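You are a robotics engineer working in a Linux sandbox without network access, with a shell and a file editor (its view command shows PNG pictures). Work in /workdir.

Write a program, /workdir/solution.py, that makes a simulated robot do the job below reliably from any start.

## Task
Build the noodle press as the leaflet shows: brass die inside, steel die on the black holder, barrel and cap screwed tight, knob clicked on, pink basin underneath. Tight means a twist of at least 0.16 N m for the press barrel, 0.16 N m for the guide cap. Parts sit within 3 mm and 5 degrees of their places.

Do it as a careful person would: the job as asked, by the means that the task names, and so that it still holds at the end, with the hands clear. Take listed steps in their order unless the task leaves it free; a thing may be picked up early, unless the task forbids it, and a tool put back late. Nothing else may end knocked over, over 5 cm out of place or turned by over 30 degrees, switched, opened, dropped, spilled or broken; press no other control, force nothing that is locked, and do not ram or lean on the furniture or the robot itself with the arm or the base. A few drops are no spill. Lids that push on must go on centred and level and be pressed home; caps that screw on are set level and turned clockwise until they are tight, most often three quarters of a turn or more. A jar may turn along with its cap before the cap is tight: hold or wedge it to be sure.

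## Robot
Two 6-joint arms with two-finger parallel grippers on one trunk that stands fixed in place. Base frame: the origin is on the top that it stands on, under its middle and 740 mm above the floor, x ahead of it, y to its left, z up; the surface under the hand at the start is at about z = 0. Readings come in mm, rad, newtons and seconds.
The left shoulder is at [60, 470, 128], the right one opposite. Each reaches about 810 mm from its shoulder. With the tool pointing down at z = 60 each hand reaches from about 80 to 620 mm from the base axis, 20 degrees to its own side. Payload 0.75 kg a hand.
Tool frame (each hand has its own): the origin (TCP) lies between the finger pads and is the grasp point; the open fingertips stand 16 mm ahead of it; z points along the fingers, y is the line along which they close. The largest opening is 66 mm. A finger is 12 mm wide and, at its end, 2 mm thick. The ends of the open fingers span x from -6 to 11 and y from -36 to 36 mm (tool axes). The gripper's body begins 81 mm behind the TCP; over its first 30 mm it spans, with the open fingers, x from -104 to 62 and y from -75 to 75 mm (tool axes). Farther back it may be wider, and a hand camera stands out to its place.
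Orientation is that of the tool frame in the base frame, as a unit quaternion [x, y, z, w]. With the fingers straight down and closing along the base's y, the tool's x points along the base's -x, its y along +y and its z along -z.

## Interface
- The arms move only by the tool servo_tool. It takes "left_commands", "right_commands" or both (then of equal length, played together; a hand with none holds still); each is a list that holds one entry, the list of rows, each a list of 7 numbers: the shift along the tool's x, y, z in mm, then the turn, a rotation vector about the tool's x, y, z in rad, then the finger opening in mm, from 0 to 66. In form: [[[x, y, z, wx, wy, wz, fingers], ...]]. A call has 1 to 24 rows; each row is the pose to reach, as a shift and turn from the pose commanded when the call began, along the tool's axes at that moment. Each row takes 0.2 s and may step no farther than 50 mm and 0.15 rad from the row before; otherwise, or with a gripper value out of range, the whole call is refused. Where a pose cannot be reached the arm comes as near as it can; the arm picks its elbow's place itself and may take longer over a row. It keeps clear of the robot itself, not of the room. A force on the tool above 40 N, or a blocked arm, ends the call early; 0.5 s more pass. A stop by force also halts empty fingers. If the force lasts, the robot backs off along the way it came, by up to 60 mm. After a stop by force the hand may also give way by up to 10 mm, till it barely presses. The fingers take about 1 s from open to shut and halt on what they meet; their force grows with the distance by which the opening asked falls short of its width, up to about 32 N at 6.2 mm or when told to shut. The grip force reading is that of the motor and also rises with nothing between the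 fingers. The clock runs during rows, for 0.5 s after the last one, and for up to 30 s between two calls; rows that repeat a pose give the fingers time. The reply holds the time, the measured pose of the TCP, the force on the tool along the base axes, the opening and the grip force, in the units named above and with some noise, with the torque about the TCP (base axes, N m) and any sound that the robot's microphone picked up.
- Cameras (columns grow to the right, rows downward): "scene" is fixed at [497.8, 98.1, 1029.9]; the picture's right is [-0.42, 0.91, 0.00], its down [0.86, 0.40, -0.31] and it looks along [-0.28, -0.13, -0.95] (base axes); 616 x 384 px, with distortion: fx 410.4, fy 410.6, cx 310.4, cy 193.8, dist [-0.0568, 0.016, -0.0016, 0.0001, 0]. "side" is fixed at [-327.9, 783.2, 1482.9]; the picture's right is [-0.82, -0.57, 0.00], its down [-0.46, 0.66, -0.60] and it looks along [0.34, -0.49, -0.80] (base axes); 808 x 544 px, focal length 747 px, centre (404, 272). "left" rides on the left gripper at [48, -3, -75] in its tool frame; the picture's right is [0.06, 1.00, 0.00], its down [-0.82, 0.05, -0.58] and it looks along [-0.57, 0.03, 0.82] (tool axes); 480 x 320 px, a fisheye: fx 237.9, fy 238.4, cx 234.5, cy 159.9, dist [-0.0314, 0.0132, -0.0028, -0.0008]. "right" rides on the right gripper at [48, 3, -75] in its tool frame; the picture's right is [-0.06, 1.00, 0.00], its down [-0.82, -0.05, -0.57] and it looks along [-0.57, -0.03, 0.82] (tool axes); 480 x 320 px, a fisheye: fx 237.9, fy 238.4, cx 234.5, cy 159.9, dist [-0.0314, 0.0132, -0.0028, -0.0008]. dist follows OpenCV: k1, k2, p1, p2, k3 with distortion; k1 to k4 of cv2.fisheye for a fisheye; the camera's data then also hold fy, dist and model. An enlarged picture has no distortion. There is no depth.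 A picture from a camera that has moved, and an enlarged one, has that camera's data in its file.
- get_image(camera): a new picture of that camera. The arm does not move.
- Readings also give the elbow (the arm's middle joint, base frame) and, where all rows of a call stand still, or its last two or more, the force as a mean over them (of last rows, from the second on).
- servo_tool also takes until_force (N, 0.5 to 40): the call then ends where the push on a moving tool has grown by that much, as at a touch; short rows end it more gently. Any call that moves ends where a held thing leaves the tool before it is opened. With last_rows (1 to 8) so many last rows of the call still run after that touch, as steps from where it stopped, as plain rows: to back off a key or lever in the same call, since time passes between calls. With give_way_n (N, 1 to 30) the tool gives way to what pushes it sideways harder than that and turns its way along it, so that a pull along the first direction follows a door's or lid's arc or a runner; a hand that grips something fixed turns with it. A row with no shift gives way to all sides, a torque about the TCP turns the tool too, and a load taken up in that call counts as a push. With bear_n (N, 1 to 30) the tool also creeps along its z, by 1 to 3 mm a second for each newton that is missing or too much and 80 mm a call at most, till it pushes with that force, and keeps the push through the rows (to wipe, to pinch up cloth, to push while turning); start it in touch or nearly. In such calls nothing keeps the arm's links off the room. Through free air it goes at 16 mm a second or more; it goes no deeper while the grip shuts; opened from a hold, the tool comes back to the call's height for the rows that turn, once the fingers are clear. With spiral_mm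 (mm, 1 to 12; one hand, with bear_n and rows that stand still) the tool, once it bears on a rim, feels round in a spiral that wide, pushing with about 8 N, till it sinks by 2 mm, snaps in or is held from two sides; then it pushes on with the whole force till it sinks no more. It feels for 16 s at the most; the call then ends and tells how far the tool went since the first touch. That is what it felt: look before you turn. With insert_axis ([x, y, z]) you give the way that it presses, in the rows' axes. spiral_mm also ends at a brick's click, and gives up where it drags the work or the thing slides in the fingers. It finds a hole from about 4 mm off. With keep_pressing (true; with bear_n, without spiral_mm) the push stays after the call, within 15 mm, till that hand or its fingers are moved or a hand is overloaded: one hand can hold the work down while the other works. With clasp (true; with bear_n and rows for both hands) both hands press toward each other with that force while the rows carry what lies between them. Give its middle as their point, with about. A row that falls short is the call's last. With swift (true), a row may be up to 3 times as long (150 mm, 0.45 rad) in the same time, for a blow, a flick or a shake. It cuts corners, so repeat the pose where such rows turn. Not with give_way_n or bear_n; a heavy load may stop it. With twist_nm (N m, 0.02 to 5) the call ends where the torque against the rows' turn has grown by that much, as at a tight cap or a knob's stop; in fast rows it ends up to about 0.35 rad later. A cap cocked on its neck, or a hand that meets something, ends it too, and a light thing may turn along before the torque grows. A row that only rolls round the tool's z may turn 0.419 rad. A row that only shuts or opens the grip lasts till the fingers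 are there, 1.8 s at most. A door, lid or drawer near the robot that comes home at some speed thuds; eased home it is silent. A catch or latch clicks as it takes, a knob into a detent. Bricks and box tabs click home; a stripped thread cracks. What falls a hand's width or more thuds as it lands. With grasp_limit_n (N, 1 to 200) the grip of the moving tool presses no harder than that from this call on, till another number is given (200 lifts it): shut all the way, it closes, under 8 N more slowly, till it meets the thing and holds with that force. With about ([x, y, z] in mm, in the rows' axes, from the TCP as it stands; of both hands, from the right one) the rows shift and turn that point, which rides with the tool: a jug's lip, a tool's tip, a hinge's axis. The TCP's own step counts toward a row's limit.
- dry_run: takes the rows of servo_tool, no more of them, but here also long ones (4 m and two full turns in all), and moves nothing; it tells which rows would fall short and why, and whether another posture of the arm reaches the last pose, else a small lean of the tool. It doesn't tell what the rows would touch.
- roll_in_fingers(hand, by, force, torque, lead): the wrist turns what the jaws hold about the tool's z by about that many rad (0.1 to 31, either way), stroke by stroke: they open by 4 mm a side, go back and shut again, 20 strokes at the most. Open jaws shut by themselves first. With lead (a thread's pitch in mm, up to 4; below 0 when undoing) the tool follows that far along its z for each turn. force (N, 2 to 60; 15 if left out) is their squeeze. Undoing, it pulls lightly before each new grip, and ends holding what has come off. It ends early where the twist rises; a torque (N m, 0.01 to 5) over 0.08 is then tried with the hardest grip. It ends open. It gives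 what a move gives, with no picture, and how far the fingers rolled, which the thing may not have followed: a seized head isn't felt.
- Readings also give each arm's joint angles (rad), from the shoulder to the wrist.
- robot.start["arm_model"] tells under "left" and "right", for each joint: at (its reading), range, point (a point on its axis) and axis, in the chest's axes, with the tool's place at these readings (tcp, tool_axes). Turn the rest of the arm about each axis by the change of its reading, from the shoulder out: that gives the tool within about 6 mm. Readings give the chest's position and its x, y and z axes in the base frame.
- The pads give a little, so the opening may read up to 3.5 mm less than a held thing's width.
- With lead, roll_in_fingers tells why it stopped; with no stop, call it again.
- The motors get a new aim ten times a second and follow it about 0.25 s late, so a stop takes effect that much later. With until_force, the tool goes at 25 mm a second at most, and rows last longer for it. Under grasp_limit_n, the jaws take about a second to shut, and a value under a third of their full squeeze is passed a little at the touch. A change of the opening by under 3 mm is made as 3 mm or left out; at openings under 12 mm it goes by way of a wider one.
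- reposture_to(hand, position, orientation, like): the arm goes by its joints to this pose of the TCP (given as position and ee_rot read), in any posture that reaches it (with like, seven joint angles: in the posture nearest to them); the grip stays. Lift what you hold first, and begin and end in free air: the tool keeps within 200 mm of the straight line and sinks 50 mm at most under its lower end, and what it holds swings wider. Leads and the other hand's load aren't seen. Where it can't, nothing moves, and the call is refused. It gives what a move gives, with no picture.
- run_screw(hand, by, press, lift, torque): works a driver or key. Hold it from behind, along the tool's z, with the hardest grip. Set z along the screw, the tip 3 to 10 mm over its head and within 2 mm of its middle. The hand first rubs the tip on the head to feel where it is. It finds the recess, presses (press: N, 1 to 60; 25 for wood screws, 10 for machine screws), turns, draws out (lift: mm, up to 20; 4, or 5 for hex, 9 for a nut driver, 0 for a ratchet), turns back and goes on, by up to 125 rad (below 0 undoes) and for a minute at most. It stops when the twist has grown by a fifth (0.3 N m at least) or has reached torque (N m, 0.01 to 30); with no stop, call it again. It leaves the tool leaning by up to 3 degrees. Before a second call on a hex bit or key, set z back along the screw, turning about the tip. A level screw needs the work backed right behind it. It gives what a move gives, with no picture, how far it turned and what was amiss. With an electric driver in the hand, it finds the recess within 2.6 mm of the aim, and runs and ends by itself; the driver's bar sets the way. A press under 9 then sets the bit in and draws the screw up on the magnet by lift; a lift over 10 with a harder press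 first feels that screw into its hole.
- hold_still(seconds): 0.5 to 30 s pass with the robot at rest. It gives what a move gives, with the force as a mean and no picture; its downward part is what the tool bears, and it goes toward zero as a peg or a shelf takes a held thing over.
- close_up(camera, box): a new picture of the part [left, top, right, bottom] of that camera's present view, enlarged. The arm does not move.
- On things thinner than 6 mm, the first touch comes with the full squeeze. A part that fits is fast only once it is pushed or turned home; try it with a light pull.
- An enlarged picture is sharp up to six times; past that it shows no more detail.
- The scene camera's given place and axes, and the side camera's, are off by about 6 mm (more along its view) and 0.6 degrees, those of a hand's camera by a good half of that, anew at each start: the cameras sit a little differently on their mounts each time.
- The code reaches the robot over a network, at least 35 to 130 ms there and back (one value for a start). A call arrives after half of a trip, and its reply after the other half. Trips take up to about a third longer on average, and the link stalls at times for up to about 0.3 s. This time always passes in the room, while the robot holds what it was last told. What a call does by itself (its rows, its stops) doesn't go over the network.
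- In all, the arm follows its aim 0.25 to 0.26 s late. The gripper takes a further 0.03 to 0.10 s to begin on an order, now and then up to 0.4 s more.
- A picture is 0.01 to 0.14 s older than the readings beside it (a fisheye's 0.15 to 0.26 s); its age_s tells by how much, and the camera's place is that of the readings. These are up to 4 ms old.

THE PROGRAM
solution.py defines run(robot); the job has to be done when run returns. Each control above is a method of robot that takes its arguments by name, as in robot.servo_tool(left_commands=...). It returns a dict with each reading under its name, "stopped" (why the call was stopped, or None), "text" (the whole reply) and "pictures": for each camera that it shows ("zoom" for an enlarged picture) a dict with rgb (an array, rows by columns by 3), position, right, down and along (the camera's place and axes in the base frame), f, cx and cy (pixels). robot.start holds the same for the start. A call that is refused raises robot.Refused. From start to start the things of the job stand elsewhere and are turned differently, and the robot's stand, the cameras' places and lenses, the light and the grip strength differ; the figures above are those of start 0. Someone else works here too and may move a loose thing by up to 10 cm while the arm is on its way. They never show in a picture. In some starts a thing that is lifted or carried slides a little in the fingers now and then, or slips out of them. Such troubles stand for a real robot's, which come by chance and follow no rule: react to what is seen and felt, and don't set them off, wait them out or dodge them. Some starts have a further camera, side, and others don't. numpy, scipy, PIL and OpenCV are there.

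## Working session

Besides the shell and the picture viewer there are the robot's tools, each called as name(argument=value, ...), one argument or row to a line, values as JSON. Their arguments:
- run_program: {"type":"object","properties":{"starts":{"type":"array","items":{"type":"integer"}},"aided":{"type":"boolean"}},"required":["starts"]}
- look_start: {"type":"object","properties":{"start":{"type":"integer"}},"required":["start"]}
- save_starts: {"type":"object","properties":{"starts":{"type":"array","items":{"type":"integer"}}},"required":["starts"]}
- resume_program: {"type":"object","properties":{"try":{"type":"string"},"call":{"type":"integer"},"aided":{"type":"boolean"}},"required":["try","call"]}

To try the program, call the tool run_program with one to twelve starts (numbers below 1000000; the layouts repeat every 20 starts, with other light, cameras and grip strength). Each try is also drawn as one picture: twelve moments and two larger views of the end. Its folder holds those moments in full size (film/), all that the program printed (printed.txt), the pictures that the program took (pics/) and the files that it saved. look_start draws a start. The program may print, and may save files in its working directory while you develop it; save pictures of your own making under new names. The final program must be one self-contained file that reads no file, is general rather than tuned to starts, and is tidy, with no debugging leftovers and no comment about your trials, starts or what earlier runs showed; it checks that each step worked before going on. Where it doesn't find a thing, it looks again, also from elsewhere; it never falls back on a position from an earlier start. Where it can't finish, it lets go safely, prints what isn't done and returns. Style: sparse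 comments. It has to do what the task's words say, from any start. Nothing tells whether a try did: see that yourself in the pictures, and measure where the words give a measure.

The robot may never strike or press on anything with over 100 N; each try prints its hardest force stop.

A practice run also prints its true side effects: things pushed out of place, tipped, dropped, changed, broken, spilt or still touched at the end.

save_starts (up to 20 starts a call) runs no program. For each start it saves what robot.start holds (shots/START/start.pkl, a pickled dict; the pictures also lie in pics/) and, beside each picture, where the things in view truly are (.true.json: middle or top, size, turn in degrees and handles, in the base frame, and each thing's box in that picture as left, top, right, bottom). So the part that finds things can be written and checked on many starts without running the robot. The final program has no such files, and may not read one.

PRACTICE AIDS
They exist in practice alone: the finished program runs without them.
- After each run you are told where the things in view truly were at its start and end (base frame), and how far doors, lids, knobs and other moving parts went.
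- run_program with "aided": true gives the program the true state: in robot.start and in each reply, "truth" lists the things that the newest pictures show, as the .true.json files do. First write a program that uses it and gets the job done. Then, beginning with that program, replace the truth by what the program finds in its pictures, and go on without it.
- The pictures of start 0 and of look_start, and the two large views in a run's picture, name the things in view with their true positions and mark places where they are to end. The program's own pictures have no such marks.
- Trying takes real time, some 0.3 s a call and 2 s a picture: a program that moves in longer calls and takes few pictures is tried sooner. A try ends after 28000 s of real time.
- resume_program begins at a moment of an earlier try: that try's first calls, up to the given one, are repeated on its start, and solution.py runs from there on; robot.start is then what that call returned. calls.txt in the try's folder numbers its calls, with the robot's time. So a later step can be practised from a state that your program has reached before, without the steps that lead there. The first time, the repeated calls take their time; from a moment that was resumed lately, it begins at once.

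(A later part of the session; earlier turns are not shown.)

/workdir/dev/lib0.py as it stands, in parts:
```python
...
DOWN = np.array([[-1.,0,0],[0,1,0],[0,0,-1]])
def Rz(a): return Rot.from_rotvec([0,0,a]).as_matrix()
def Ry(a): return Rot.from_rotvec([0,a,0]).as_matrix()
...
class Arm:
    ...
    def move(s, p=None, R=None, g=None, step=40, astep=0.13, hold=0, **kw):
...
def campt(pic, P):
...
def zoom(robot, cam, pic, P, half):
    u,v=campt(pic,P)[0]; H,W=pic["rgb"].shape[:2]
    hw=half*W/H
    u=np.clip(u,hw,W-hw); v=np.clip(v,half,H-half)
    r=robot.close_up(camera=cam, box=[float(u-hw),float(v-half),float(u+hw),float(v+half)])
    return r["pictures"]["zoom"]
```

run_program(
  starts=[0,2,4,8],
  aided=true,
)

```text
start 0: the program ran to its end; ended at 131 s after 119 calls; force stops 0; side effects: none; picture: runs/006_start0/film.png
truly, at the start (base frame, mm): noodle basin middle [194.0, 246.0, 24.0], turned -32.0 degrees; fine die middle [108.0, -89.0, 8.0], turned -36.0 degrees; coarse die middle [309.0, -384.0, 8.0], turned 93.0 degrees; press plunger middle [37.0, -164.0, 63.0], turned 88.0 degrees; press barrel middle [363.0, 224.0, 27.0], turned 172.0 degrees; guide cap middle [256.0, -160.0, 11.0], turned 75.0 degrees; wooden knob middle [528.0, -245.0, 18.0], turned 95.0 degrees; leaflet middle [561.0, 34.0, 133.0], turned -95.0 degrees
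truly, at the end (base frame, mm): noodle basin middle [194.0, 246.0, 24.0], turned -32.0 degrees; fine die middle [108.0, -89.0, 8.0], turned -36.0 degrees; coarse die middle [309.0, -384.0, 8.0], turned 93.0 degrees; press plunger middle [37.0, -164.0, 63.0], turned 88.0 degrees; press barrel middle [363.0, 224.0, 27.0], turned 172.0 degrees; guide cap middle [256.0, -160.0, 11.0], turned 75.0 degrees; wooden knob middle [528.0, -245.0, 18.0], turned 95.0 degrees
.9  6.4] [-0.57 -0.46  0.23] [ 1.5 -0.8  3.8]
left [0, 0, 200] [ 0.8  2.7 -2.1] [0.46 0.34 0.23] [-4.1  7.4 -4.8]
left [0, 0, 280] [1.1 2.8 3.8] [ 0.   -0.    0.34] [-8.2 13.4 -8. ]
left [40, 0, 200] [-0.9 -2.3 -3.7] [0.46 0.34 0.23] [  8.6 -12.3   5.2]
left [-40, 0, 200] [ 2.1 -0.9 -5.4] [0.57 0.23 0.11] [ 5.3 -9.4  3.2]
left [0, 0, 200] [-1.8  0.1  1.2] [ 0.11 -0.    0.34] [-7.  10.  -4.6]
left [0, 80, 200] [-1.5 -2.6 -3.5] [0.23 0.23 0.34] [ 6.2 -8.8  1.7]
left [0, -60, 200] [ 2.5  1.  -1.3] [0.23 0.   0.11] [-7.  13.8 -5.7]
left [0, 0, 200] [ 0.5 -2.3 -9. ] [0.57 0.34 0.34] [  8.4 -12.4   3.4]
left [0, 0, 200] [ 0.3 -2.  -7.5] [0.6  0.24 0.19] [ 6.4 -9.5  1.8]
left [0, 0, 200] [ 0.1 -1.2 -6.7] [0.65 0.32 0.36] [ 2.5 -5.3  0. ]
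left [0, 0, 200] [-0.2 -0.4 -6.1] [ 0.86  0.26 -0.21] [-1.4  2.5 -3. ]
left [0, 0, 200] [-0.8 -0.4 -4.9] [ 0.8   0.34 -0.46] [-2.9  4.2 -4.2]
left [0, 0, 200] [-0.5 -0.7 -4.9] [ 0.73  0.35 -0.41] [ 0.1  1.7 -2.2]
left [0, 0, 200] [-0.3 -1.1 -4.5] [0.57 0.34 0.23] [ 1.7 -2.6  0.6]
left [-20, 40, 160] [-0.7 -1.7 -3.6] [ 0.38 -0.04  0.3 ] [ 3.7 -7.8 -0.2]
left [0, 0, 200] [-2.7  0.5  0.9] [ 0.11 -0.46 -0.69] [-7.1 10.1 -3.6]
right [0, 0, 200] [ -2.5 -68.3  14.2] [0. 0. 0.] [-3.9 -5.4 -0.5]
right [0, 0, 130] [ -2.2 -66.3   1.2] [-1.15  0.46  0.11] [ 8.3 14.8  2.2]
right [0, 0, 200] [ -2.1 -67.   10.8] [-0.23 -0.   -0.11] [-1.6 -3.9  0.6]
right [0, 0, 280] [ -2.4 -67.3 -68. ] [-0.23 -0.   -0.11] [-2.4 -4.1  0. ]
right [40, 0, 200] [ -5.7 -65.1 -70.9] [-0.46  0.11 -0.11] [5.2 8.1 2. ]
right [-40, 0, 200] [ -2.7 -66.4 -77.4] [-1.15  0.34  0.23] [ 7.  11.9  1.7]
right [0, 0, 200] [ -5.6 -68.3 -66.7] [-0.34 -0.   -0.23] [ -6.  -10.8  -2. ]
right [0, -80, 200] [ -5.  -65.7 -74.3] [-0.8   0.34 -0.11] [5.4 9.8 0.7]
right [0, 60, 200] [ -1.4 -89.5 -64.8] [-0.23  0.    0.11] [-2.1 -6.2 -0.3]
right [0, 0, 200] [ -3.8 -88.8 -75.1] [-1.03  0.34 -0.23] [ 6.6 12.   1.1]
right [0, 0, 200] [ -3.4 -89.  -74.8] [-0.81  0.15 -0.45] [ 5.4 10.5  1.3]
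right [0, 0, 200] [ -4.  -89.  -73.9] [-0.73  0.41 -0.44] [4.8 8.2 0.2]
right [0, 0, 200] [ -3.8 -89.7 -74.7] [-0.86  0.26  0.58] [3.3 7.1 0. ]
right [0, 0, 200] [ -4.3 -89.4 -73.9] [-0.8   0.34  0.34] [ 1.9  3.1 -0.7]
right [0, 0, 200] [ -3.7 -89.4 -73.5] [-0.55  0.17  0.41] [5. 8. 1.]
right [0, 0, 200] [ -3.5 -89.5 -72.5] [-0.69  0.11 -0.46] [1.5 4.5 0.7]
right [-20, -40, 160] [ -4.3 -88.7 -70.9] [-0.64  0.24 -0.34] [ 2.5  7.4 -0.3]
right [0, 0, 200] [ -6.6 -89.7 -66.2] [-0.34 -0.11  0.46] [-4.4 -6.3 -0.1]

start 2: the program ran to its end; ended at 132 s after 119 calls; force stops 0; side effects: none; picture: runs/006_start2/film.png
truly, at the start (base frame, mm): noodle basin middle [166.0, 277.0, 24.0], turned 54.0 degrees; fine die middle [237.0, -256.0, 8.0], turned -46.0 degrees; coarse die middle [195.0, -329.0, 8.0], turned 96.0 degrees; press plunger middle [395.0, -408.0, 63.0], turned -138.0 degrees; press barrel middle [355.0, 160.0, 27.0], turned -172.0 degrees; guide cap middle [361.0, -208.0, 11.0], turned -104.0 degrees; wooden knob middle [186.0, -160.0, 18.0], turned 131.0 degrees; leaflet middle [531.0, 10.0, 133.0], turned -90.0 degrees
truly, at the end (base frame, mm): noodle basin middle [166.0, 277.0, 24.0], turned 54.0 degrees; fine die middle [237.0, -256.0, 8.0], turned -46.0 degrees; coarse die middle [195.0, -329.0, 8.0], turned 96.0 degrees; press plunger middle [395.0, -408.0, 63.0], turned -138.0 degrees; press barrel middle [355.0, 160.0, 27.0], turned -172.0 degrees; guide cap middle [361.0, -208.0, 11.0], turned -104.0 degrees; wooden knob middle [186.0, -160.0, 18.0], turned 131.0 degrees
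23 -0.11] [-4.4 11.7 -4.1]
left [0, 0, 280] [ -0.3   1.9 -12.1] [ 0.11 -0.23  0.  ] [-1.5  4.  -0.8]
left [40, 0, 200] [ -1.4  -0.7 -22.8] [1.15 0.34 0.23] [  7.  -15.1   3.2]
left [-40, 0, 200] [ -1.1  -1.1 -21.4] [ 1.15  0.   -0.34] [  4.8 -13.    1.7]
left [0, 0, 200] [ -0.9   2.9 -12.8] [ 0.34 -0.23  0.34] [-5.8 11.4 -3.9]
left [0, 80, 200] [ -1.3  -0.3 -18.8] [0.8  0.11 0.23] [ 4.1 -9.1  1.9]
left [0, -60, 200] [  1.6  12.9 -12.6] [ 0.11 -0.34  0.  ] [-1.8  5.1  0.2]
left [0, 0, 200] [ -2.   10.5 -22.1] [1.15 0.11 0.23] [  4.7 -13.    2.6]
left [0, 0, 200] [ -1.5  10.  -21.7] [0.77 0.05 0.19] [ 3.6 -9.3  0.3]
left [0, 0, 200] [ -1.2  10.6 -21.3] [ 0.89 -0.08  0.28] [ 3.2 -6.8  0.6]
left [0, 0, 200] [ -1.2  10.6 -21.1] [ 0.87  0.   -0.32] [ 1.1 -4.4 -0.8]
left [0, 0, 200] [ -0.7  10.6 -20.9] [ 0.69 -0.23 -0.46] [ 1.9 -6.6  0.4]
left [0, 0, 200] [ -0.9  11.3 -20.3] [ 0.76 -0.13 -0.3 ] [ 2.2 -5.8 -0.6]
left [0, 0, 200] [ -1.2  10.8 -19.9] [ 0.69 -0.11  0.23] [ 3.3 -8.3  0.3]
left [-20, 40, 160] [  0.6  12.4 -17.9] [ 0.41 -0.18  0.44] [ 1.9 -5.6 -0.8]
left [0, 0, 200] [ -2.8  12.9 -13.3] [ 0.   -0.69 -0.57] [-4.3  9.9 -2.6]
right [0, 0, 200] [ 1.3 -1.5  1.5] [-0.11 -0.11  0.  ] [ -4.7 -12.   -4.8]
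right [0, 0, 130] [ 2.   0.2 -8.2] [-0.92  0.23 -0.11] [ 6.2 13.   1. ]
right [0, 0, 200] [ 1.1 -0.9  0.6] [-0.11 -0.11 -0.11] [ -4.6 -10.8  -5. ]
right [0, 0, 280] [  1.1  -1.1 -38.9] [ 0.34 -0.34 -0.11] [-0.1 -1.2  1.3]
right [40, 0, 200] [ -1.3   1.1 -49.8] [-0.69  0.23 -0.23] [ 6.2 12.6  1.7]
right [-40, 0, 200] [ -0.8   0.  -50.8] [-0.92  0.11  0.23] [ 4.3 13.3  2.2]
right [0, 0, 200] [ -0.4  -2.1 -41.7] [-0.11 -0.23 -0.57] [ -5.  -11.3  -3. ]
right [0, -80, 200] [ -0.8  -0.1 -47.8] [-0.69  0.11 -0.23] [3.5 9.4 1.6]
right [0, 60, 200] [  1.2 -17.6 -41.3] [ 0.   -0.23 -0.11] [-1.5 -4.2  0.4]
right [0, 0, 200] [ -1.9 -14.2 -51.9] [-0.57  0.   -0.23] [ 4.9 12.7  1.9]
right [0, 0, 200] [ -1.7 -15.2 -51.4] [-0.72 -0.06 -0.3 ] [ 2.   5.3 -1.2]
right [0, 0, 200] [ -1.8 -16.4 -51. ] [-0.89 -0.08  0.05] [ 1.1  2.6 -0.5]
right [0, 0, 200] [ -1.1 -16.5 -50.3] [-0.93 -0.15  0.32] [ 0.2 -0.4 -2.2]
right [0, 0, 200] [ -1.5 -16.3 -49.5] [-0.8  -0.    0.57] [ 0.8  1.9 -1.9]
right [0, 0, 200] [ -1.3 -16.  -49.2] [-0.72 -0.02  0.3 ] [ 1.   2.3 -1.2]
right [0, 0, 200] [ -1.6 -15.8 -48.8] [-0.57  0.11 -0.11] [1.2 3.  0. ]
right [-20, -40, 160] [  2.8 -17.4 -47.7] [-0.53 -0.17 -0.99] [ 3.5  7.6 -0.5]
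right [0, 0, 200] [ -3.2 -17.3 -42.3] [-0.   -0.46  0.46] [ -4.1 -10.   -3.1]

start 4: the program ran to its end; ended at 134 s after 119 calls; force stops 1, the hardest at 47 N; side effects: none; picture: runs/006_start4/film.png
truly, at the start (base frame, mm): noodle basin middle [314.0, 367.0, 24.0], turned 6.0 degrees; fine die middle [516.0, -264.0, 8.0], turned 95.0 degrees; coarse die middle [365.0, -159.0, 8.0], turned -118.0 degrees; press plunger middle [212.0, -371.0, 63.0], turned 83.0 degrees; press barrel middle [205.0, 166.0, 27.0], turned -1.0 degrees; guide cap middle [368.0, -259.0, 11.0], turned -41.0 degrees; wooden knob middle [146.0, -261.0, 18.0], turned -63.0 degrees; leaflet middle [573.0, -4.0, 133.0], turned -93.0 degrees
truly, at the end (base frame, mm): noodle basin middle [314.0, 367.0, 24.0], turned 6.0 degrees; fine die middle [516.0, -264.0, 8.0], turned 95.0 degrees; coarse die middle [365.0, -159.0, 8.0], turned -118.0 degrees; press plunger middle [212.0, -371.0, 63.0], turned 83.0 degrees; press barrel middle [205.0, 166.0, 27.0], turned -1.0 degrees; guide cap middle [368.0, -259.0, 11.0], turned -41.0 degrees; wooden knob middle [146.0, -261.0, 18.0], turned -63.0 degrees
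 0.1 -1.3 -0.1]
left [-40, 0, 200] [  1.9  -0.  -52.1] [ 0.69  0.34 -0.34] [  7.4 -13.5   2.8]
left [0, 0, 200] [ -0.4   1.3 -43.4] [ 0.   -0.11  0.11] [-7.2 11.5 -4.1]
left [0, 80, 200] [ -0.3  -2.  -49.8] [0.46 0.34 0.  ] [ 6.  -9.5  1.7]
left [0, -60, 200] [  0.8  14.5 -44.1] [-0.   -0.11 -0.11] [-3.   5.2 -0.2]
left [0, 0, 200] [ -1.8  12.7 -53.7] [0.8  0.34 0.11] [  7.6 -13.4   2. ]
left [0, 0, 200] [ -1.8  13.1 -53. ] [0.69 0.45 0.3 ] [ 3.8 -6.7  0.5]
left [0, 0, 200] [ -1.6  13.7 -52.1] [0.81 0.32 0.28] [ 0.4 -1.8 -1.6]
left [0, 0, 200] [ -1.6  14.3 -51.3] [ 0.9   0.37 -0.32] [ 1.5 -2.9 -0.5]
left [0, 0, 200] [ -0.9  13.1 -50.9] [ 0.46  0.11 -0.23] [ 4.8 -7.3  0.4]
left [0, 0, 200] [ -0.9  13.  -50.7] [ 0.47  0.03 -0.3 ] [ 5.2 -8.2  2.1]
left [0, 0, 200] [ -1.5  14.2 -50.3] [0.69 0.23 0.11] [ 0.1 -0.3 -1.6]
left [-20, 40, 160] [ -2.4  12.7 -48.6] [ 0.59 -0.05 -0.03] [ 3.2 -6.6  0.1]
left [0, 0, 200] [ -3.2  14.9 -44.2] [ 0.11 -0.11 -0.57] [-6.7 10.1 -3.8]
right [0, 0, 200] [  1.  -23.8   6.3] [-0.11 -0.11  0.23] [-1.1 -3.5  0. ]
right [0, 0, 130] [  1.5 -22.   -5.1] [-1.03  0.34  0.11] [ 8.9 14.4  2.2]
right [0, 0, 200] [ -0.3 -23.1   6.4] [ 0.   -0.11  0.  ] [-2.5 -7.9 -1.1]
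right [0, 0, 280] [ -0.4 -23.  -72. ] [ 0.   -0.23  0.  ] [-2.3 -3.6  0.7]
right [40, 0, 200] [ -3.1 -20.3 -75.3] [-0.11 -0.23  0.  ] [3.6 6.4 3.8]
right [-40, 0, 200] [ -0.5 -21.1 -83.9] [-0.92  0.23  0.34] [ 6.9 13.6  1.6]
right [0, 0, 200] [ -3.2 -23.  -74.1] [-0.23 -0.23 -0.11] [ -6.9 -11.8  -3.5]
right [0, -80, 200] [ -2.6 -19.7 -79.5] [-0.57  0.23  0.  ] [5.9 9.9 0.2]
right [0, 60, 200] [ -0.2 -44.5 -73.2] [-0.23 -0.11  0.23] [-2.7 -6.9  0.3]
right [0, 0, 200] [ -3.2 -42.7 -84.4] [-0.92  0.34 -0.11] [ 6.3 12.2  0.3]
right [0, 0, 200] [ -3.2 -43.7 -83.6] [-1.07  0.17 -0.3 ] [ 0.8  3.4 -3. ]
right [0, 0, 200] [ -3.2 -43.8 -83.4] [-0.89  0.24 -0.12] [-0.7 -0.4 -2.7]
right [0, 0, 200] [ -2.9 -43.5 -82.7] [-0.66  0.09  0.58] [ 3.   5.1 -0.6]
right [0, 0, 200] [ -3.  -43.2 -82.6] [-0.46  0.23  0.69] [ 2.4  4.6 -1. ]
right [0, 0, 200] [ -3.  -44.  -81.9] [-0.66  0.2   0.41] [-0.4  0.3 -2.2]
right [0, 0, 200] [ -3.  -44.4 -81.7] [-0.69  0.34 -0.34] [ 0.1  0.1 -2. ]
STOP stopped in row 6 (right hand): the force on the tool passed its limit at 47 N (the readings are from after the stop); the commanded pose is now the measured one
right [-20, -40, 160] [-1.1 -0.3  0.8] [-0.35  0.77 -0.32] [-4.1 -6.9 -1.6]
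right [0, 0, 200] [  3.6  -8.  -13.3] [ 1.26 -2.06  3.55] [ -6.2 -11.2  -3.4]

start 8: the program ran to its end; ended at 130 s after 119 calls; force stops 1, the hardest at 52 N; side effects: none; picture: runs/006_start8/film.png
truly, at the start (base frame, mm): noodle basin middle [174.0, 69.0, 24.0], turned 169.0 degrees; fine die middle [236.0, -198.0, 8.0], turned 80.0 degrees; coarse die middle [402.0, -275.0, 8.0], turned -23.0 degrees; press plunger middle [511.0, -259.0, 63.0], turned -11.0 degrees; press barrel middle [387.0, 205.0, 27.0], turned 139.0 degrees; guide cap middle [389.0, -184.0, 11.0], turned 20.0 degrees; wooden knob middle [620.0, -215.0, 18.0], turned 138.0 degrees; leaflet middle [625.0, 109.0, 133.0], turned -88.0 degrees
truly, at the end (base frame, mm): noodle basin middle [174.0, 69.0, 24.0], turned 169.0 degrees; fine die middle [236.0, -198.0, 8.0], turned 80.0 degrees; coarse die middle [402.0, -275.0, 8.0], turned -23.0 degrees; press plunger middle [511.0, -259.0, 63.0], turned -11.0 degrees; press barrel middle [387.0, 205.0, 27.0], turned 139.0 degrees; guide cap middle [389.0, -184.0, 11.0], turned 20.0 degrees; wooden knob middle [620.0, -215.0, 18.0], turned 138.0 degrees
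2.4]
left [-40, 0, 200] [  -6.4    8.9 -103.3] [ 0.92  0.11 -0.57] [ 5.6 -9.9  0.2]
left [0, 0, 200] [ -5.8  10.5 -95.2] [ 0.34 -0.11 -0.  ] [-8.1 11.1 -2.3]
left [0, 80, 200] [  -4.7    9.  -100.5] [ 0.34  0.23 -0.11] [ 3.8 -6.4  0.4]
STOP stopped in row 3 (left hand): the force on the tool passed its limit at 52 N (the readings are from after the stop); the commanded pose is now the measured one
left [0, -60, 200] [ 1.1 -2.4 -0.2] [-0.69 -0.46 -0.01] [ 5.1 -6.1  4.3]
left [0, 0, 200] [ -0.5  11.9 -15.1] [ 0.11 -0.11 -0.11] [-2.3  5.3  0.1]
left [0, 0, 200] [ -0.2  12.1 -24.1] [0.56 0.14 0.04] [-0.4 -1.3 -0.8]
left [0, 0, 200] [ -0.5  12.8 -22.7] [0.73 0.24 0.12] [ 0.8  0.1 -0.9]
left [0, 0, 200] [ -0.8  13.2 -20.3] [ 0.36 -0.03 -0.17] [-5.1  7.6 -3.1]
left [0, 0, 200] [ -1.1  12.4 -28.9] [ 0.57  0.34 -0.69] [  8.4 -13.8   2.9]
left [0, 0, 200] [ -1.6  14.3 -21.3] [ 0.55  0.17 -0.41] [-5.9  7.2 -4.6]
left [0, 0, 200] [ -1.2  14.2 -17.1] [ 0.11 -0.11  0.11] [-1.7  3.  -0.7]
left [-20, 40, 160] [ -2.8  12.3 -23.5] [0.5  0.4  0.13] [ 4.2 -8.1 -0.2]
left [0, 0, 200] [ -1.3  12.5 -16.9] [-0.11 -0.23 -0.46] [-6.7 10.8 -3.1]
right [0, 0, 200] [  0.6 -21.7   4.5] [-0.23  0.23  0.  ] [-4.7 -8.4 -2.1]
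right [0, 0, 130] [ -0.5 -23.   -8.7] [-1.03  0.69  0.  ] [10.6 14.7  2.4]
right [0, 0, 200] [ -0.8 -23.6   4.3] [-0.11  0.23  0.  ] [ -8.3 -11.3  -5.5]
right [0, 0, 280] [ -1.1 -24.1 -68.8] [-0.11  0.23  0.  ] [-3.3 -6.2 -1.4]
right [40, 0, 200] [  2.5 -23.6 -66.8] [ 0.34 -0.11 -0.34] [-0.2  0.3  2.6]
right [-40, 0, 200] [  2.  -21.4 -80.4] [-0.92  0.57  0.11] [ 8.7 14.4  1.6]
right [0, 0, 200] [  1.7 -24.5 -69.5] [-0.23  0.23 -0.57] [ -8.6 -12.5  -3.2]
right [0, -80, 200] [ -1.  -22.3 -77.7] [-0.69  0.57 -0.34] [ 6.1 10.1  0.3]
right [0, 60, 200] [ -0.7 -42.3 -69.1] [-0.23  0.11  0.  ] [-2.8 -4.2  0.5]
right [0, 0, 200] [ -2.7 -39.8 -78.3] [-0.92  0.57 -0.34] [ 8.5 13.6  1.5]
right [0, 0, 200] [ -2.2 -41.4 -78.1] [-0.88  0.62 -0.19] [ 4.5  8.  -0.2]
right [0, 0, 200] [ -2.8 -42.3 -77.3] [-1.13  0.81 -0.44] [-0.5 -0.9 -3. ]
right [0, 0, 200] [ -1.4 -41.  -77.1] [-0.58  0.5   0.32] [ 4.8  7.  -0.2]
right [0, 0, 200] [ -1.7 -41.8 -76.3] [-0.69  0.57  0.34] [ 1.1  1.7 -1.8]
right [0, 0, 200] [ -1.1 -41.6 -76. ] [-0.7   0.46  0.19] [4.1 7.5 0.7]
right [0, 0, 200] [ -1.1 -41.7 -75.6] [-0.57  0.34 -0.69] [2.4 5.5 0.1]
right [-20, -40, 160] [ -1.2 -41.2 -73.2] [-0.61  0.62 -0.15] [ 4.6  8.  -1.7]
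right [0, 0, 200] [ -2.9 -43.  -69.6] [-0.11  0.23  0.57] [ -7.6 -11.4  -3.5]
```

```bash
cd /workdir; ls runs; cat runs/*_start2/printed.txt
```

```text
002_start1
003_start1
004_start1
005_start1
006_start0
006_start2
006_start4
006_start8
neck [263.           9.39414115  70.        ]
left [0, 0, 200] [-0.2  2.1  2.2] [ 0.23 -0.23 -0.11] [-5.2 11.6 -4.6]
left [0, 0, 130] [ 1.  -0.1 -0.8] [ 0.34 -0.11 -0.11] [ 2.9 -5.3  2. ]
left [0, 0, 200] [0.  2.2 2.2] [ 0.23 -0.23 -0.11] [-4.4 11.7 -4.1]
left [0, 0, 280] [ -0.3   1.9 -12.1] [ 0.11 -0.23  0.  ] [-1.5  4.  -0.8]
left [40, 0, 200] [ -1.4  -0.7 -22.8] [1.15 0.34 0.23] [  7.  -15.1   3.2]
left [-40, 0, 200] [ -1.1  -1.1 -21.4] [ 1.15  0.   -0.34] [  4.8 -13.    1.7]
left [0, 0, 200] [ -0.9   2.9 -12.8] [ 0.34 -0.23  0.34] [-5.8 11.4 -3.9]
left [0, 80, 200] [ -1.3  -0.3 -18.8] [0.8  0.11 0.23] [ 4.1 -9.1  1.9]
left [0, -60, 200] [  1.6  12.9 -12.6] [ 0.11 -0.34  0.  ] [-1.8  5.1  0.2]
left [0, 0, 200] [ -2.   10.5 -22.1] [1.15 0.11 0.23] [  4.7 -13.    2.6]
left [0, 0, 200] [ -1.5  10.  -21.7] [0.77 0.05 0.19] [ 3.6 -9.3  0.3]
left [0, 0, 200] [ -1.2  10.6 -21.3] [ 0.89 -0.08  0.28] [ 3.2 -6.8  0.6]
left [0, 0, 200] [ -1.2  10.6 -21.1] [ 0.87  0.   -0.32] [ 1.1 -4.4 -0.8]
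left [0, 0, 200] [ -0.7  10.6 -20.9] [ 0.69 -0.23 -0.46] [ 1.9 -6.6  0.4]
left [0, 0, 200] [ -0.9  11.3 -20.3] [ 0.76 -0.13 -0.3 ] [ 2.2 -5.8 -0.6]
left [0, 0, 200] [ -1.2  10.8 -19.9] [ 0.69 -0.11  0.23] [ 3.3 -8.3  0.3]
left [-20, 40, 160] [  0.6  12.4 -17.9] [ 0.41 -0.18  0.44] [ 1.9 -5.6 -0.8]
left [0, 0, 200] [ -2.8  12.9 -13.3] [ 0.   -0.69 -0.57] [-4.3  9.9 -2.6]
right [0, 0, 200] [ 1.3 -1.5  1.5] [-0.11 -0.11  0.  ] [ -4.7 -12.   -4.8]
right [0, 0, 130] [ 2.   0.2 -8.2] [-0.92  0.23 -0.11] [ 6.2 13.   1. ]
right [0, 0, 200] [ 1.1 -0.9  0.6] [-0.11 -0.11 -0.11] [ -4.6 -10.8  -5. ]
right [0, 0, 280] [  1.1  -1.1 -38.9] [ 0.34 -0.34 -0.11] [-0.1 -1.2  1.3]
right [40, 0, 200] [ -1.3   1.1 -49.8] [-0.69  0.23 -0.23] [ 6.2 12.6  1.7]
right [-40, 0, 200] [ -0.8   0.  -50.8] [-0.92  0.11  0.23] [ 4.3 13.3  2.2]
right [0, 0, 200] [ -0.4  -2.1 -41.7] [-0.11 -0.23 -0.57] [ -5.  -11.3  -3. ]
right [0, -80, 200] [ -0.8  -0.1 -47.8] [-0.69  0.11 -0.23] [3.5 9.4 1.6]
right [0, 60, 200] [  1.2 -17.6 -41.3] [ 0.   -0.23 -0.11] [-1.5 -4.2  0.4]
right [0, 0, 200] [ -1.9 -14.2 -51.9] [-0.57  0.   -0.23] [ 4.9 12.7  1.9]
right [0, 0, 200] [ -1.7 -15.2 -51.4] [-0.72 -0.06 -0.3 ] [ 2.   5.3 -1.2]
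right [0, 0, 200] [ -1.8 -16.4 -51. ] [-0.89 -0.08  0.05] [ 1.1  2.6 -0.5]
right [0, 0, 200] [ -1.1 -16.5 -50.3] [-0.93 -0.15  0.32] [ 0.2 -0.4 -2.2]
right [0, 0, 200] [ -1.5 -16.3 -49.5] [-0.8  -0.    0.57] [ 0.8  1.9 -1.9]
right [0, 0, 200] [ -1.3 -16.  -49.2] [-0.72 -0.02  0.3 ] [ 1.   2.3 -1.2]
right [0, 0, 200] [ -1.6 -15.8 -48.8] [-0.57  0.11 -0.11] [1.2 3.  0. ]
right [-20, -40, 160] [  2.8 -17.4 -47.7] [-0.53 -0.17 -0.99] [ 3.5  7.6 -0.5]
right [0, 0, 200] [ -3.2 -17.3 -42.3] [-0.   -0.46  0.46] [ -4.1 -10.   -3.1]
```

```bash
cd /workdir; cat > dev/g1.py <<'EOF'
import sys; sys.path.insert(0,'dev')
from lib0 import *
def ortho(pic,c,half,z,s=4):
    n=int(2*half*s); a=(np.arange(n)+.5)/s-half
    X,Y=np.meshgrid(c[0]-a,c[1]-a,indexing='ij')
    uv=campt(pic,np.stack([X.ravel(),Y.ravel(),np.full(X.size,z)],-1)).astype(np.float32).reshape(n,n,2)
    return cv2.remap(pic['rgb'],uv[...,0],uv[...,1],cv2.INTER_CUBIC)
if __name__=="__main__":
    ims=[]
    for s in (4,8):
        N,am,T,log=pickle.load(open(f'runs/006_start{s}/log.pkl','rb'))
        print(N)
        ims+= [cv2.resize(log[i][2]['rgb'],(700,450)) for i in (0,3)]
    cv2.imwrite('v/a.png',np.vstack([np.hstack(ims[:2]),np.hstack(ims[2:])])[...,::-1])
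EOF
python3 dev/g1.py
```

```text
[325.          21.24324324  70.        ]
[359.          -2.03683492  70.        ]
```

View /workdir/v/a.png

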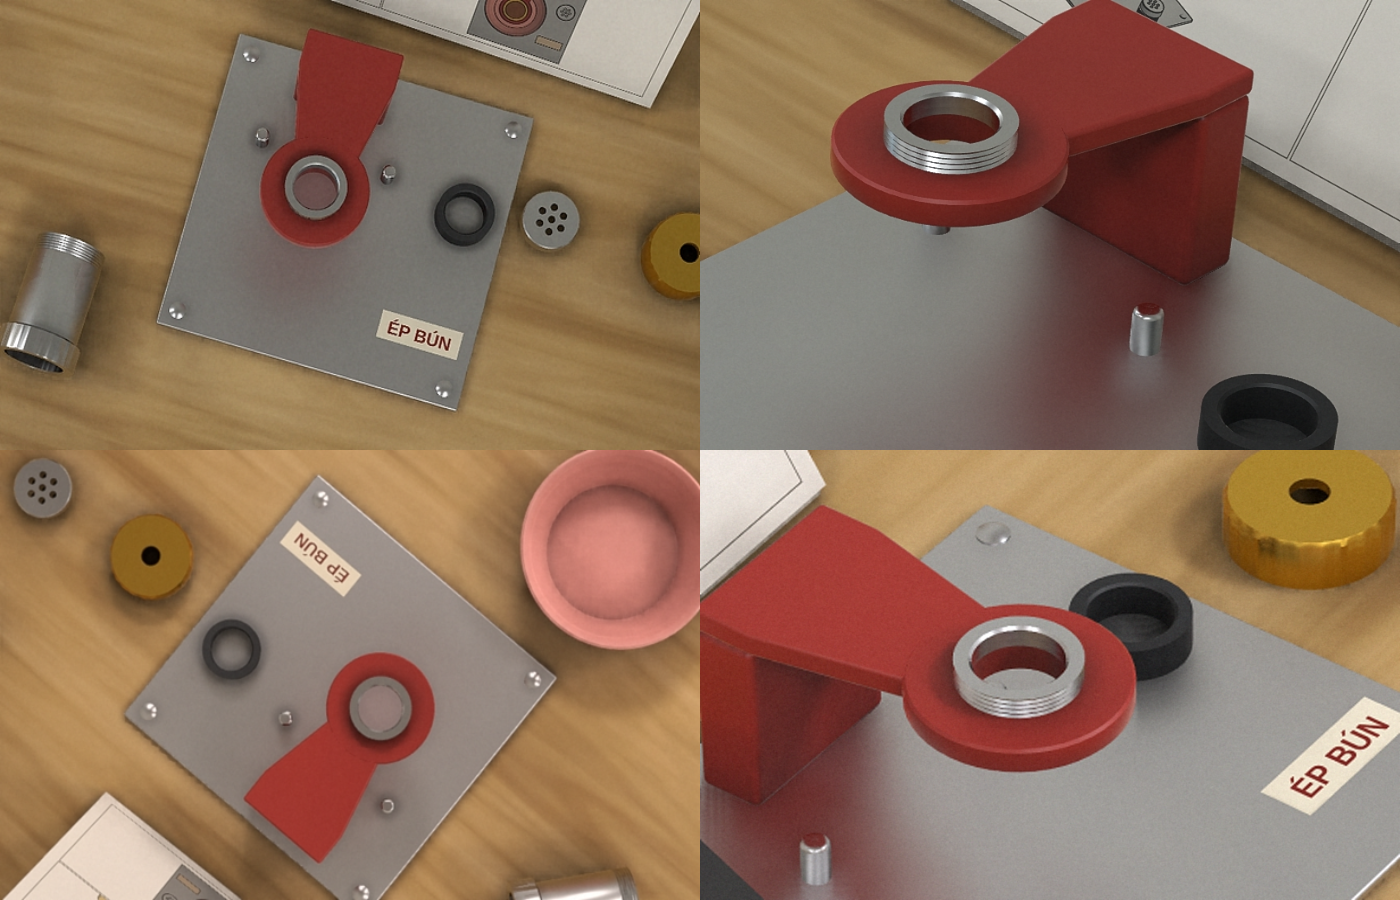

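```bash
cd /workdir; cat > dev/g2.py <<'EOF'
import sys; sys.path.insert(0,'dev')
from g1 import *
N,am,T,log=pickle.load(open(f'runs/006_start4/log.pkl','rb'))
ims=[]
for z in (4,72):
    c=[320,-10]; half=130; s=3
    im=ortho(log[0][2],c,half,z,s).copy()
    for x in range(200,460,20):
        v=int((c[0]+half-x)*s); cv2.line(im,(0,v),(im.shape[1],v),(0,255,255),1) if x%100==0 else cv2.line(im,(0,v),(12,v),(0,255,255),1); cv2.putText(im,str(x),(14,v+4),0,.4,(0,0,255))
    for y in range(-140,130,20):
        u=int((c[1]+half-y)*s); cv2.line(im,(u,0),(u,im.shape[0]),(0,255,255),1) if y%100==0 else cv2.line(im,(u,0),(u,12),(0,255,255),1); cv2.putText(im,str(y),(u-10,24),0,.4,(0,0,255))
    ims.append(im)
cv2.imwrite('v/a.png',np.hstack(ims)[...,::-1])
EOF
python3 dev/g2.py
```

```text
(no output)
```

View /workdir/v/a.png

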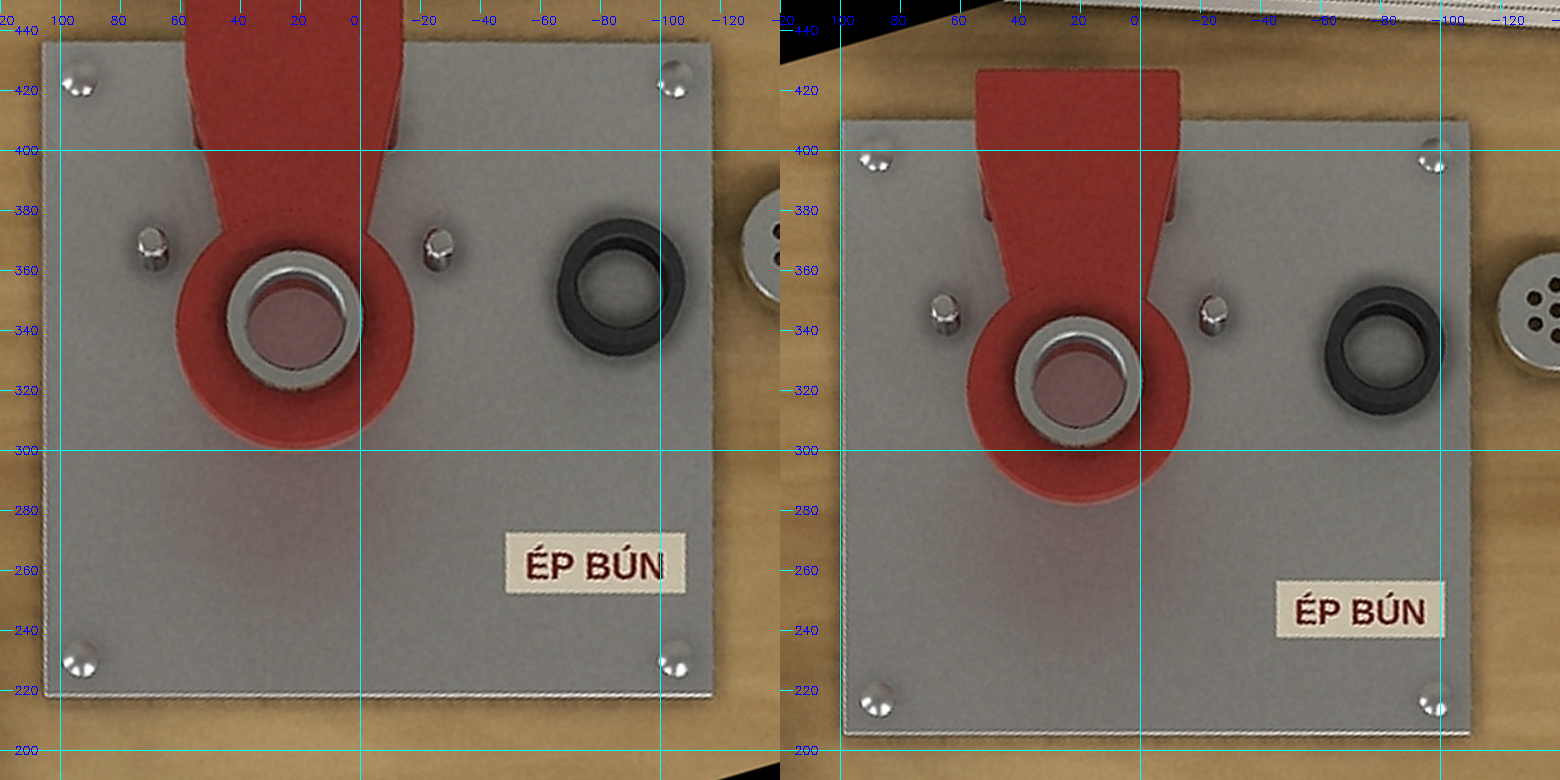

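```bash
cd /workdir
python3 - <<'EOF'
import pickle,numpy as np,sys
sys.path.insert(0,'dev')
from lib0 import *
def fk(side,q):
    s=1 if side=='right' else -1
    az,a,e,roll,pit,spin=s*q[0],q[1],q[3],s*q[4],q[5],s*q[6]
    A=Rz(az)@Ry(a); E=np.array([60,-470*s,128])+A@np.array([60,0,300.])
    F=A@Ry(e); W=E+F@np.array([0,0,300.]); R=F@Rz(roll)@Ry(pit)@Rz(spin)
    return W+R[:,2]*200,R,E
for s in range(0,20,3):
    d=pickle.load(open(f'shots/{s}/start.pkl','rb'))
    for side in('left','right'):
        m=d['arm_model'][side]; p,R,E=fk(side,m['at'])
        print(s,side,np.round(p-np.array(m['tcp'])-[0,0,128],2),np.round(E-m['point'][3]-np.array([0,0,128]),2),np.round(np.degrees(Rot.from_matrix(R@np.array(m['tool_axes'])).as_rotvec()),2),m['point'][1])
N,am,T,log=pickle.load(open('runs/006_start4/log.pkl','rb'))
for side,r,pic in log[4::4]:
    p,R,E=fk(side,r[side+'_joint angles']); Rm=Rot.from_quat(r[side+'_ee_rot']).as_matrix()
    C=np.array([pic['right'],pic['down'],pic['along']]).T
    print(np.round(p-r[side+'_position'],1),np.round(np.degrees(Rot.from_matrix(R@Rm.T).as_rotvec()),2), np.round(Rm.T@(pic['position']-r[side+'_position']),1), np.round((Rm.T@C)[:,2],3))
EOF
```

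```text
0 left [ 0.18 -0.29 -0.46] [ 0.25 -0.34 -0.13] [-0.    0.05 -0.04] [60.0, 470.0, 0.0]
0 right [ 0.23  0.37 -0.33] [ 0.3   0.38 -0.14] [-0.    0.04  0.05] [60.0, -470.0, 0.0]
3 left [ 0.23 -0.35 -0.31] [ 0.28 -0.28 -0.13] [-0.01  0.04 -0.05] [60.0, 470.0, 0.0]
3 right [ 0.15  0.37 -0.38] [ 0.26  0.3  -0.2 ] [0.   0.05 0.04] [60.0, -470.0, 0.0]
6 left [ 0.13 -0.3  -0.53] [ 0.25 -0.33 -0.24] [-0.    0.04 -0.05] [60.0, 470.0, 0.0]
6 right [ 0.18  0.3  -0.39] [ 0.27  0.36 -0.08] [-0.    0.05  0.05] [60.0, -470.0, 0.0]
9 left [ 0.21 -0.29 -0.49] [ 0.3  -0.32 -0.23] [ 0.    0.05 -0.04] [60.0, 470.0, 0.0]
9 right [ 0.27  0.38 -0.3 ] [ 0.27  0.3  -0.05] [0.01 0.04 0.04] [60.0, -470.0, 0.0]
12 left [ 0.17 -0.28 -0.55] [ 0.25 -0.3  -0.3 ] [ 0.    0.05 -0.04] [60.0, 470.0, 0.0]
12 right [ 0.27  0.38 -0.38] [ 0.33  0.31 -0.02] [0.   0.05 0.05] [60.0, -470.0, 0.0]
15 left [ 0.17 -0.32 -0.41] [ 0.26 -0.38 -0.16] [ 0.    0.04 -0.05] [60.0, 470.0, 0.0]
15 right [ 0.2   0.31 -0.4 ] [ 0.31  0.34 -0.1 ] [-0.01  0.05  0.04] [60.0, -470.0, 0.0]
18 left [ 0.24 -0.25 -0.28] [ 0.37 -0.29  0.02] [-0.    0.04 -0.04] [60.0, 470.0, 0.0]
18 right [ 0.15  0.3  -0.47] [ 0.26  0.32 -0.21] [0.01 0.05 0.04] [60.0, -470.0, 0.0]
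[-0.3 -0.7 -0.3] [-0.09  0.08 -0.08] [ 46.3  -2.4 -74.2] [-0.574  0.034  0.818]
[ 0.2 -0.2 -0.5] [-0.04  0.04 -0.02] [ 46.1  -2.1 -74.2] [-0.575  0.034  0.818]
[-0.4 -0.3 -0.5] [ 0.07  0.03 -0.07] [ 46.3  -2.1 -74.5] [-0.574  0.034  0.818]
[-0.4 -0.4 -0.2] [ 0.04  0.01 -0.14] [ 47.6  -1.2 -74.4] [-0.575  0.034  0.818]
[ 0.3 -0.9 -0.2] [ 0.07 -0.02 -0.07] [ 47.6  -1.3 -74.1] [-0.574  0.035  0.818]
[ 0.6  0.2 -1. ] [-0.02  0.01  0.07] [ 47.4   2.9 -74.4] [-0.574 -0.035  0.818]
[-0.3  0.5 -0. ] [0.08 0.12 0.11] [ 47.4   3.1 -74.7] [-0.573 -0.034  0.819]
[-0.3  0.2 -0.7] [-0.04  0.14  0.08] [ 47.7   2.4 -74.5] [-0.573 -0.034  0.819]
[ 0.1  0.6 -0.8] [0.04 0.03 0.06] [ 47.5   3.4 -74.5] [-0.574 -0.035  0.818]
```

```bash
cd /workdir; cat > dev/e3.py <<'EOF'
def run(robot):
    L=Arm(robot,"left"); R=Arm(robot,"right")
    T={t["name"]:t for t in robot.start["truth"]}
    log=[]
    lf=np.array(T["leaflet"]["centre"])
    for A,sg in ((L,1),(R,-1)):
        A.move([A.p[0]-30,A.p[1]+sg*80,max(280,A.p[2])],DOWN)
        A.move([300,470*sg,300],DOWN)
    pic=robot.get_image(camera="scene")["pictures"]["scene"]
    log.append(("scene",None,pic))
    k=pic["f"]/np.linalg.norm(pic["position"]-[250,0,0])
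    for P in ([lf[0]-280,20,30],[250,-270,0],[250,270,0]):
        log.append(("scenez",None,zoom(robot,"scene",pic,P,(170 if P[2] else 260)*k)))
    for A,sg in ((L,1),(R,-1)):
        for p,yaw in (([300,470*sg,300],0),([330,300*sg,280],0),([170,280*sg,280],-1.57*sg),([280,200*sg,260],-1.0*sg)):
            A.move(p,Rz(yaw)@Ry(0.1)@DOWN,hold=3)
            pic=robot.get_image(camera=A.side)["pictures"][A.side]
            log.append((A.side,{k:v for k,v in A.r.items() if k!="pictures"},pic))
        A.move([300,470*sg,300],DOWN)
    pickle.dump((T,log),open("log.pkl","wb"))
EOF
cat dev/lib0.py dev/e3.py > solution.py
```

```text
(no output)
```

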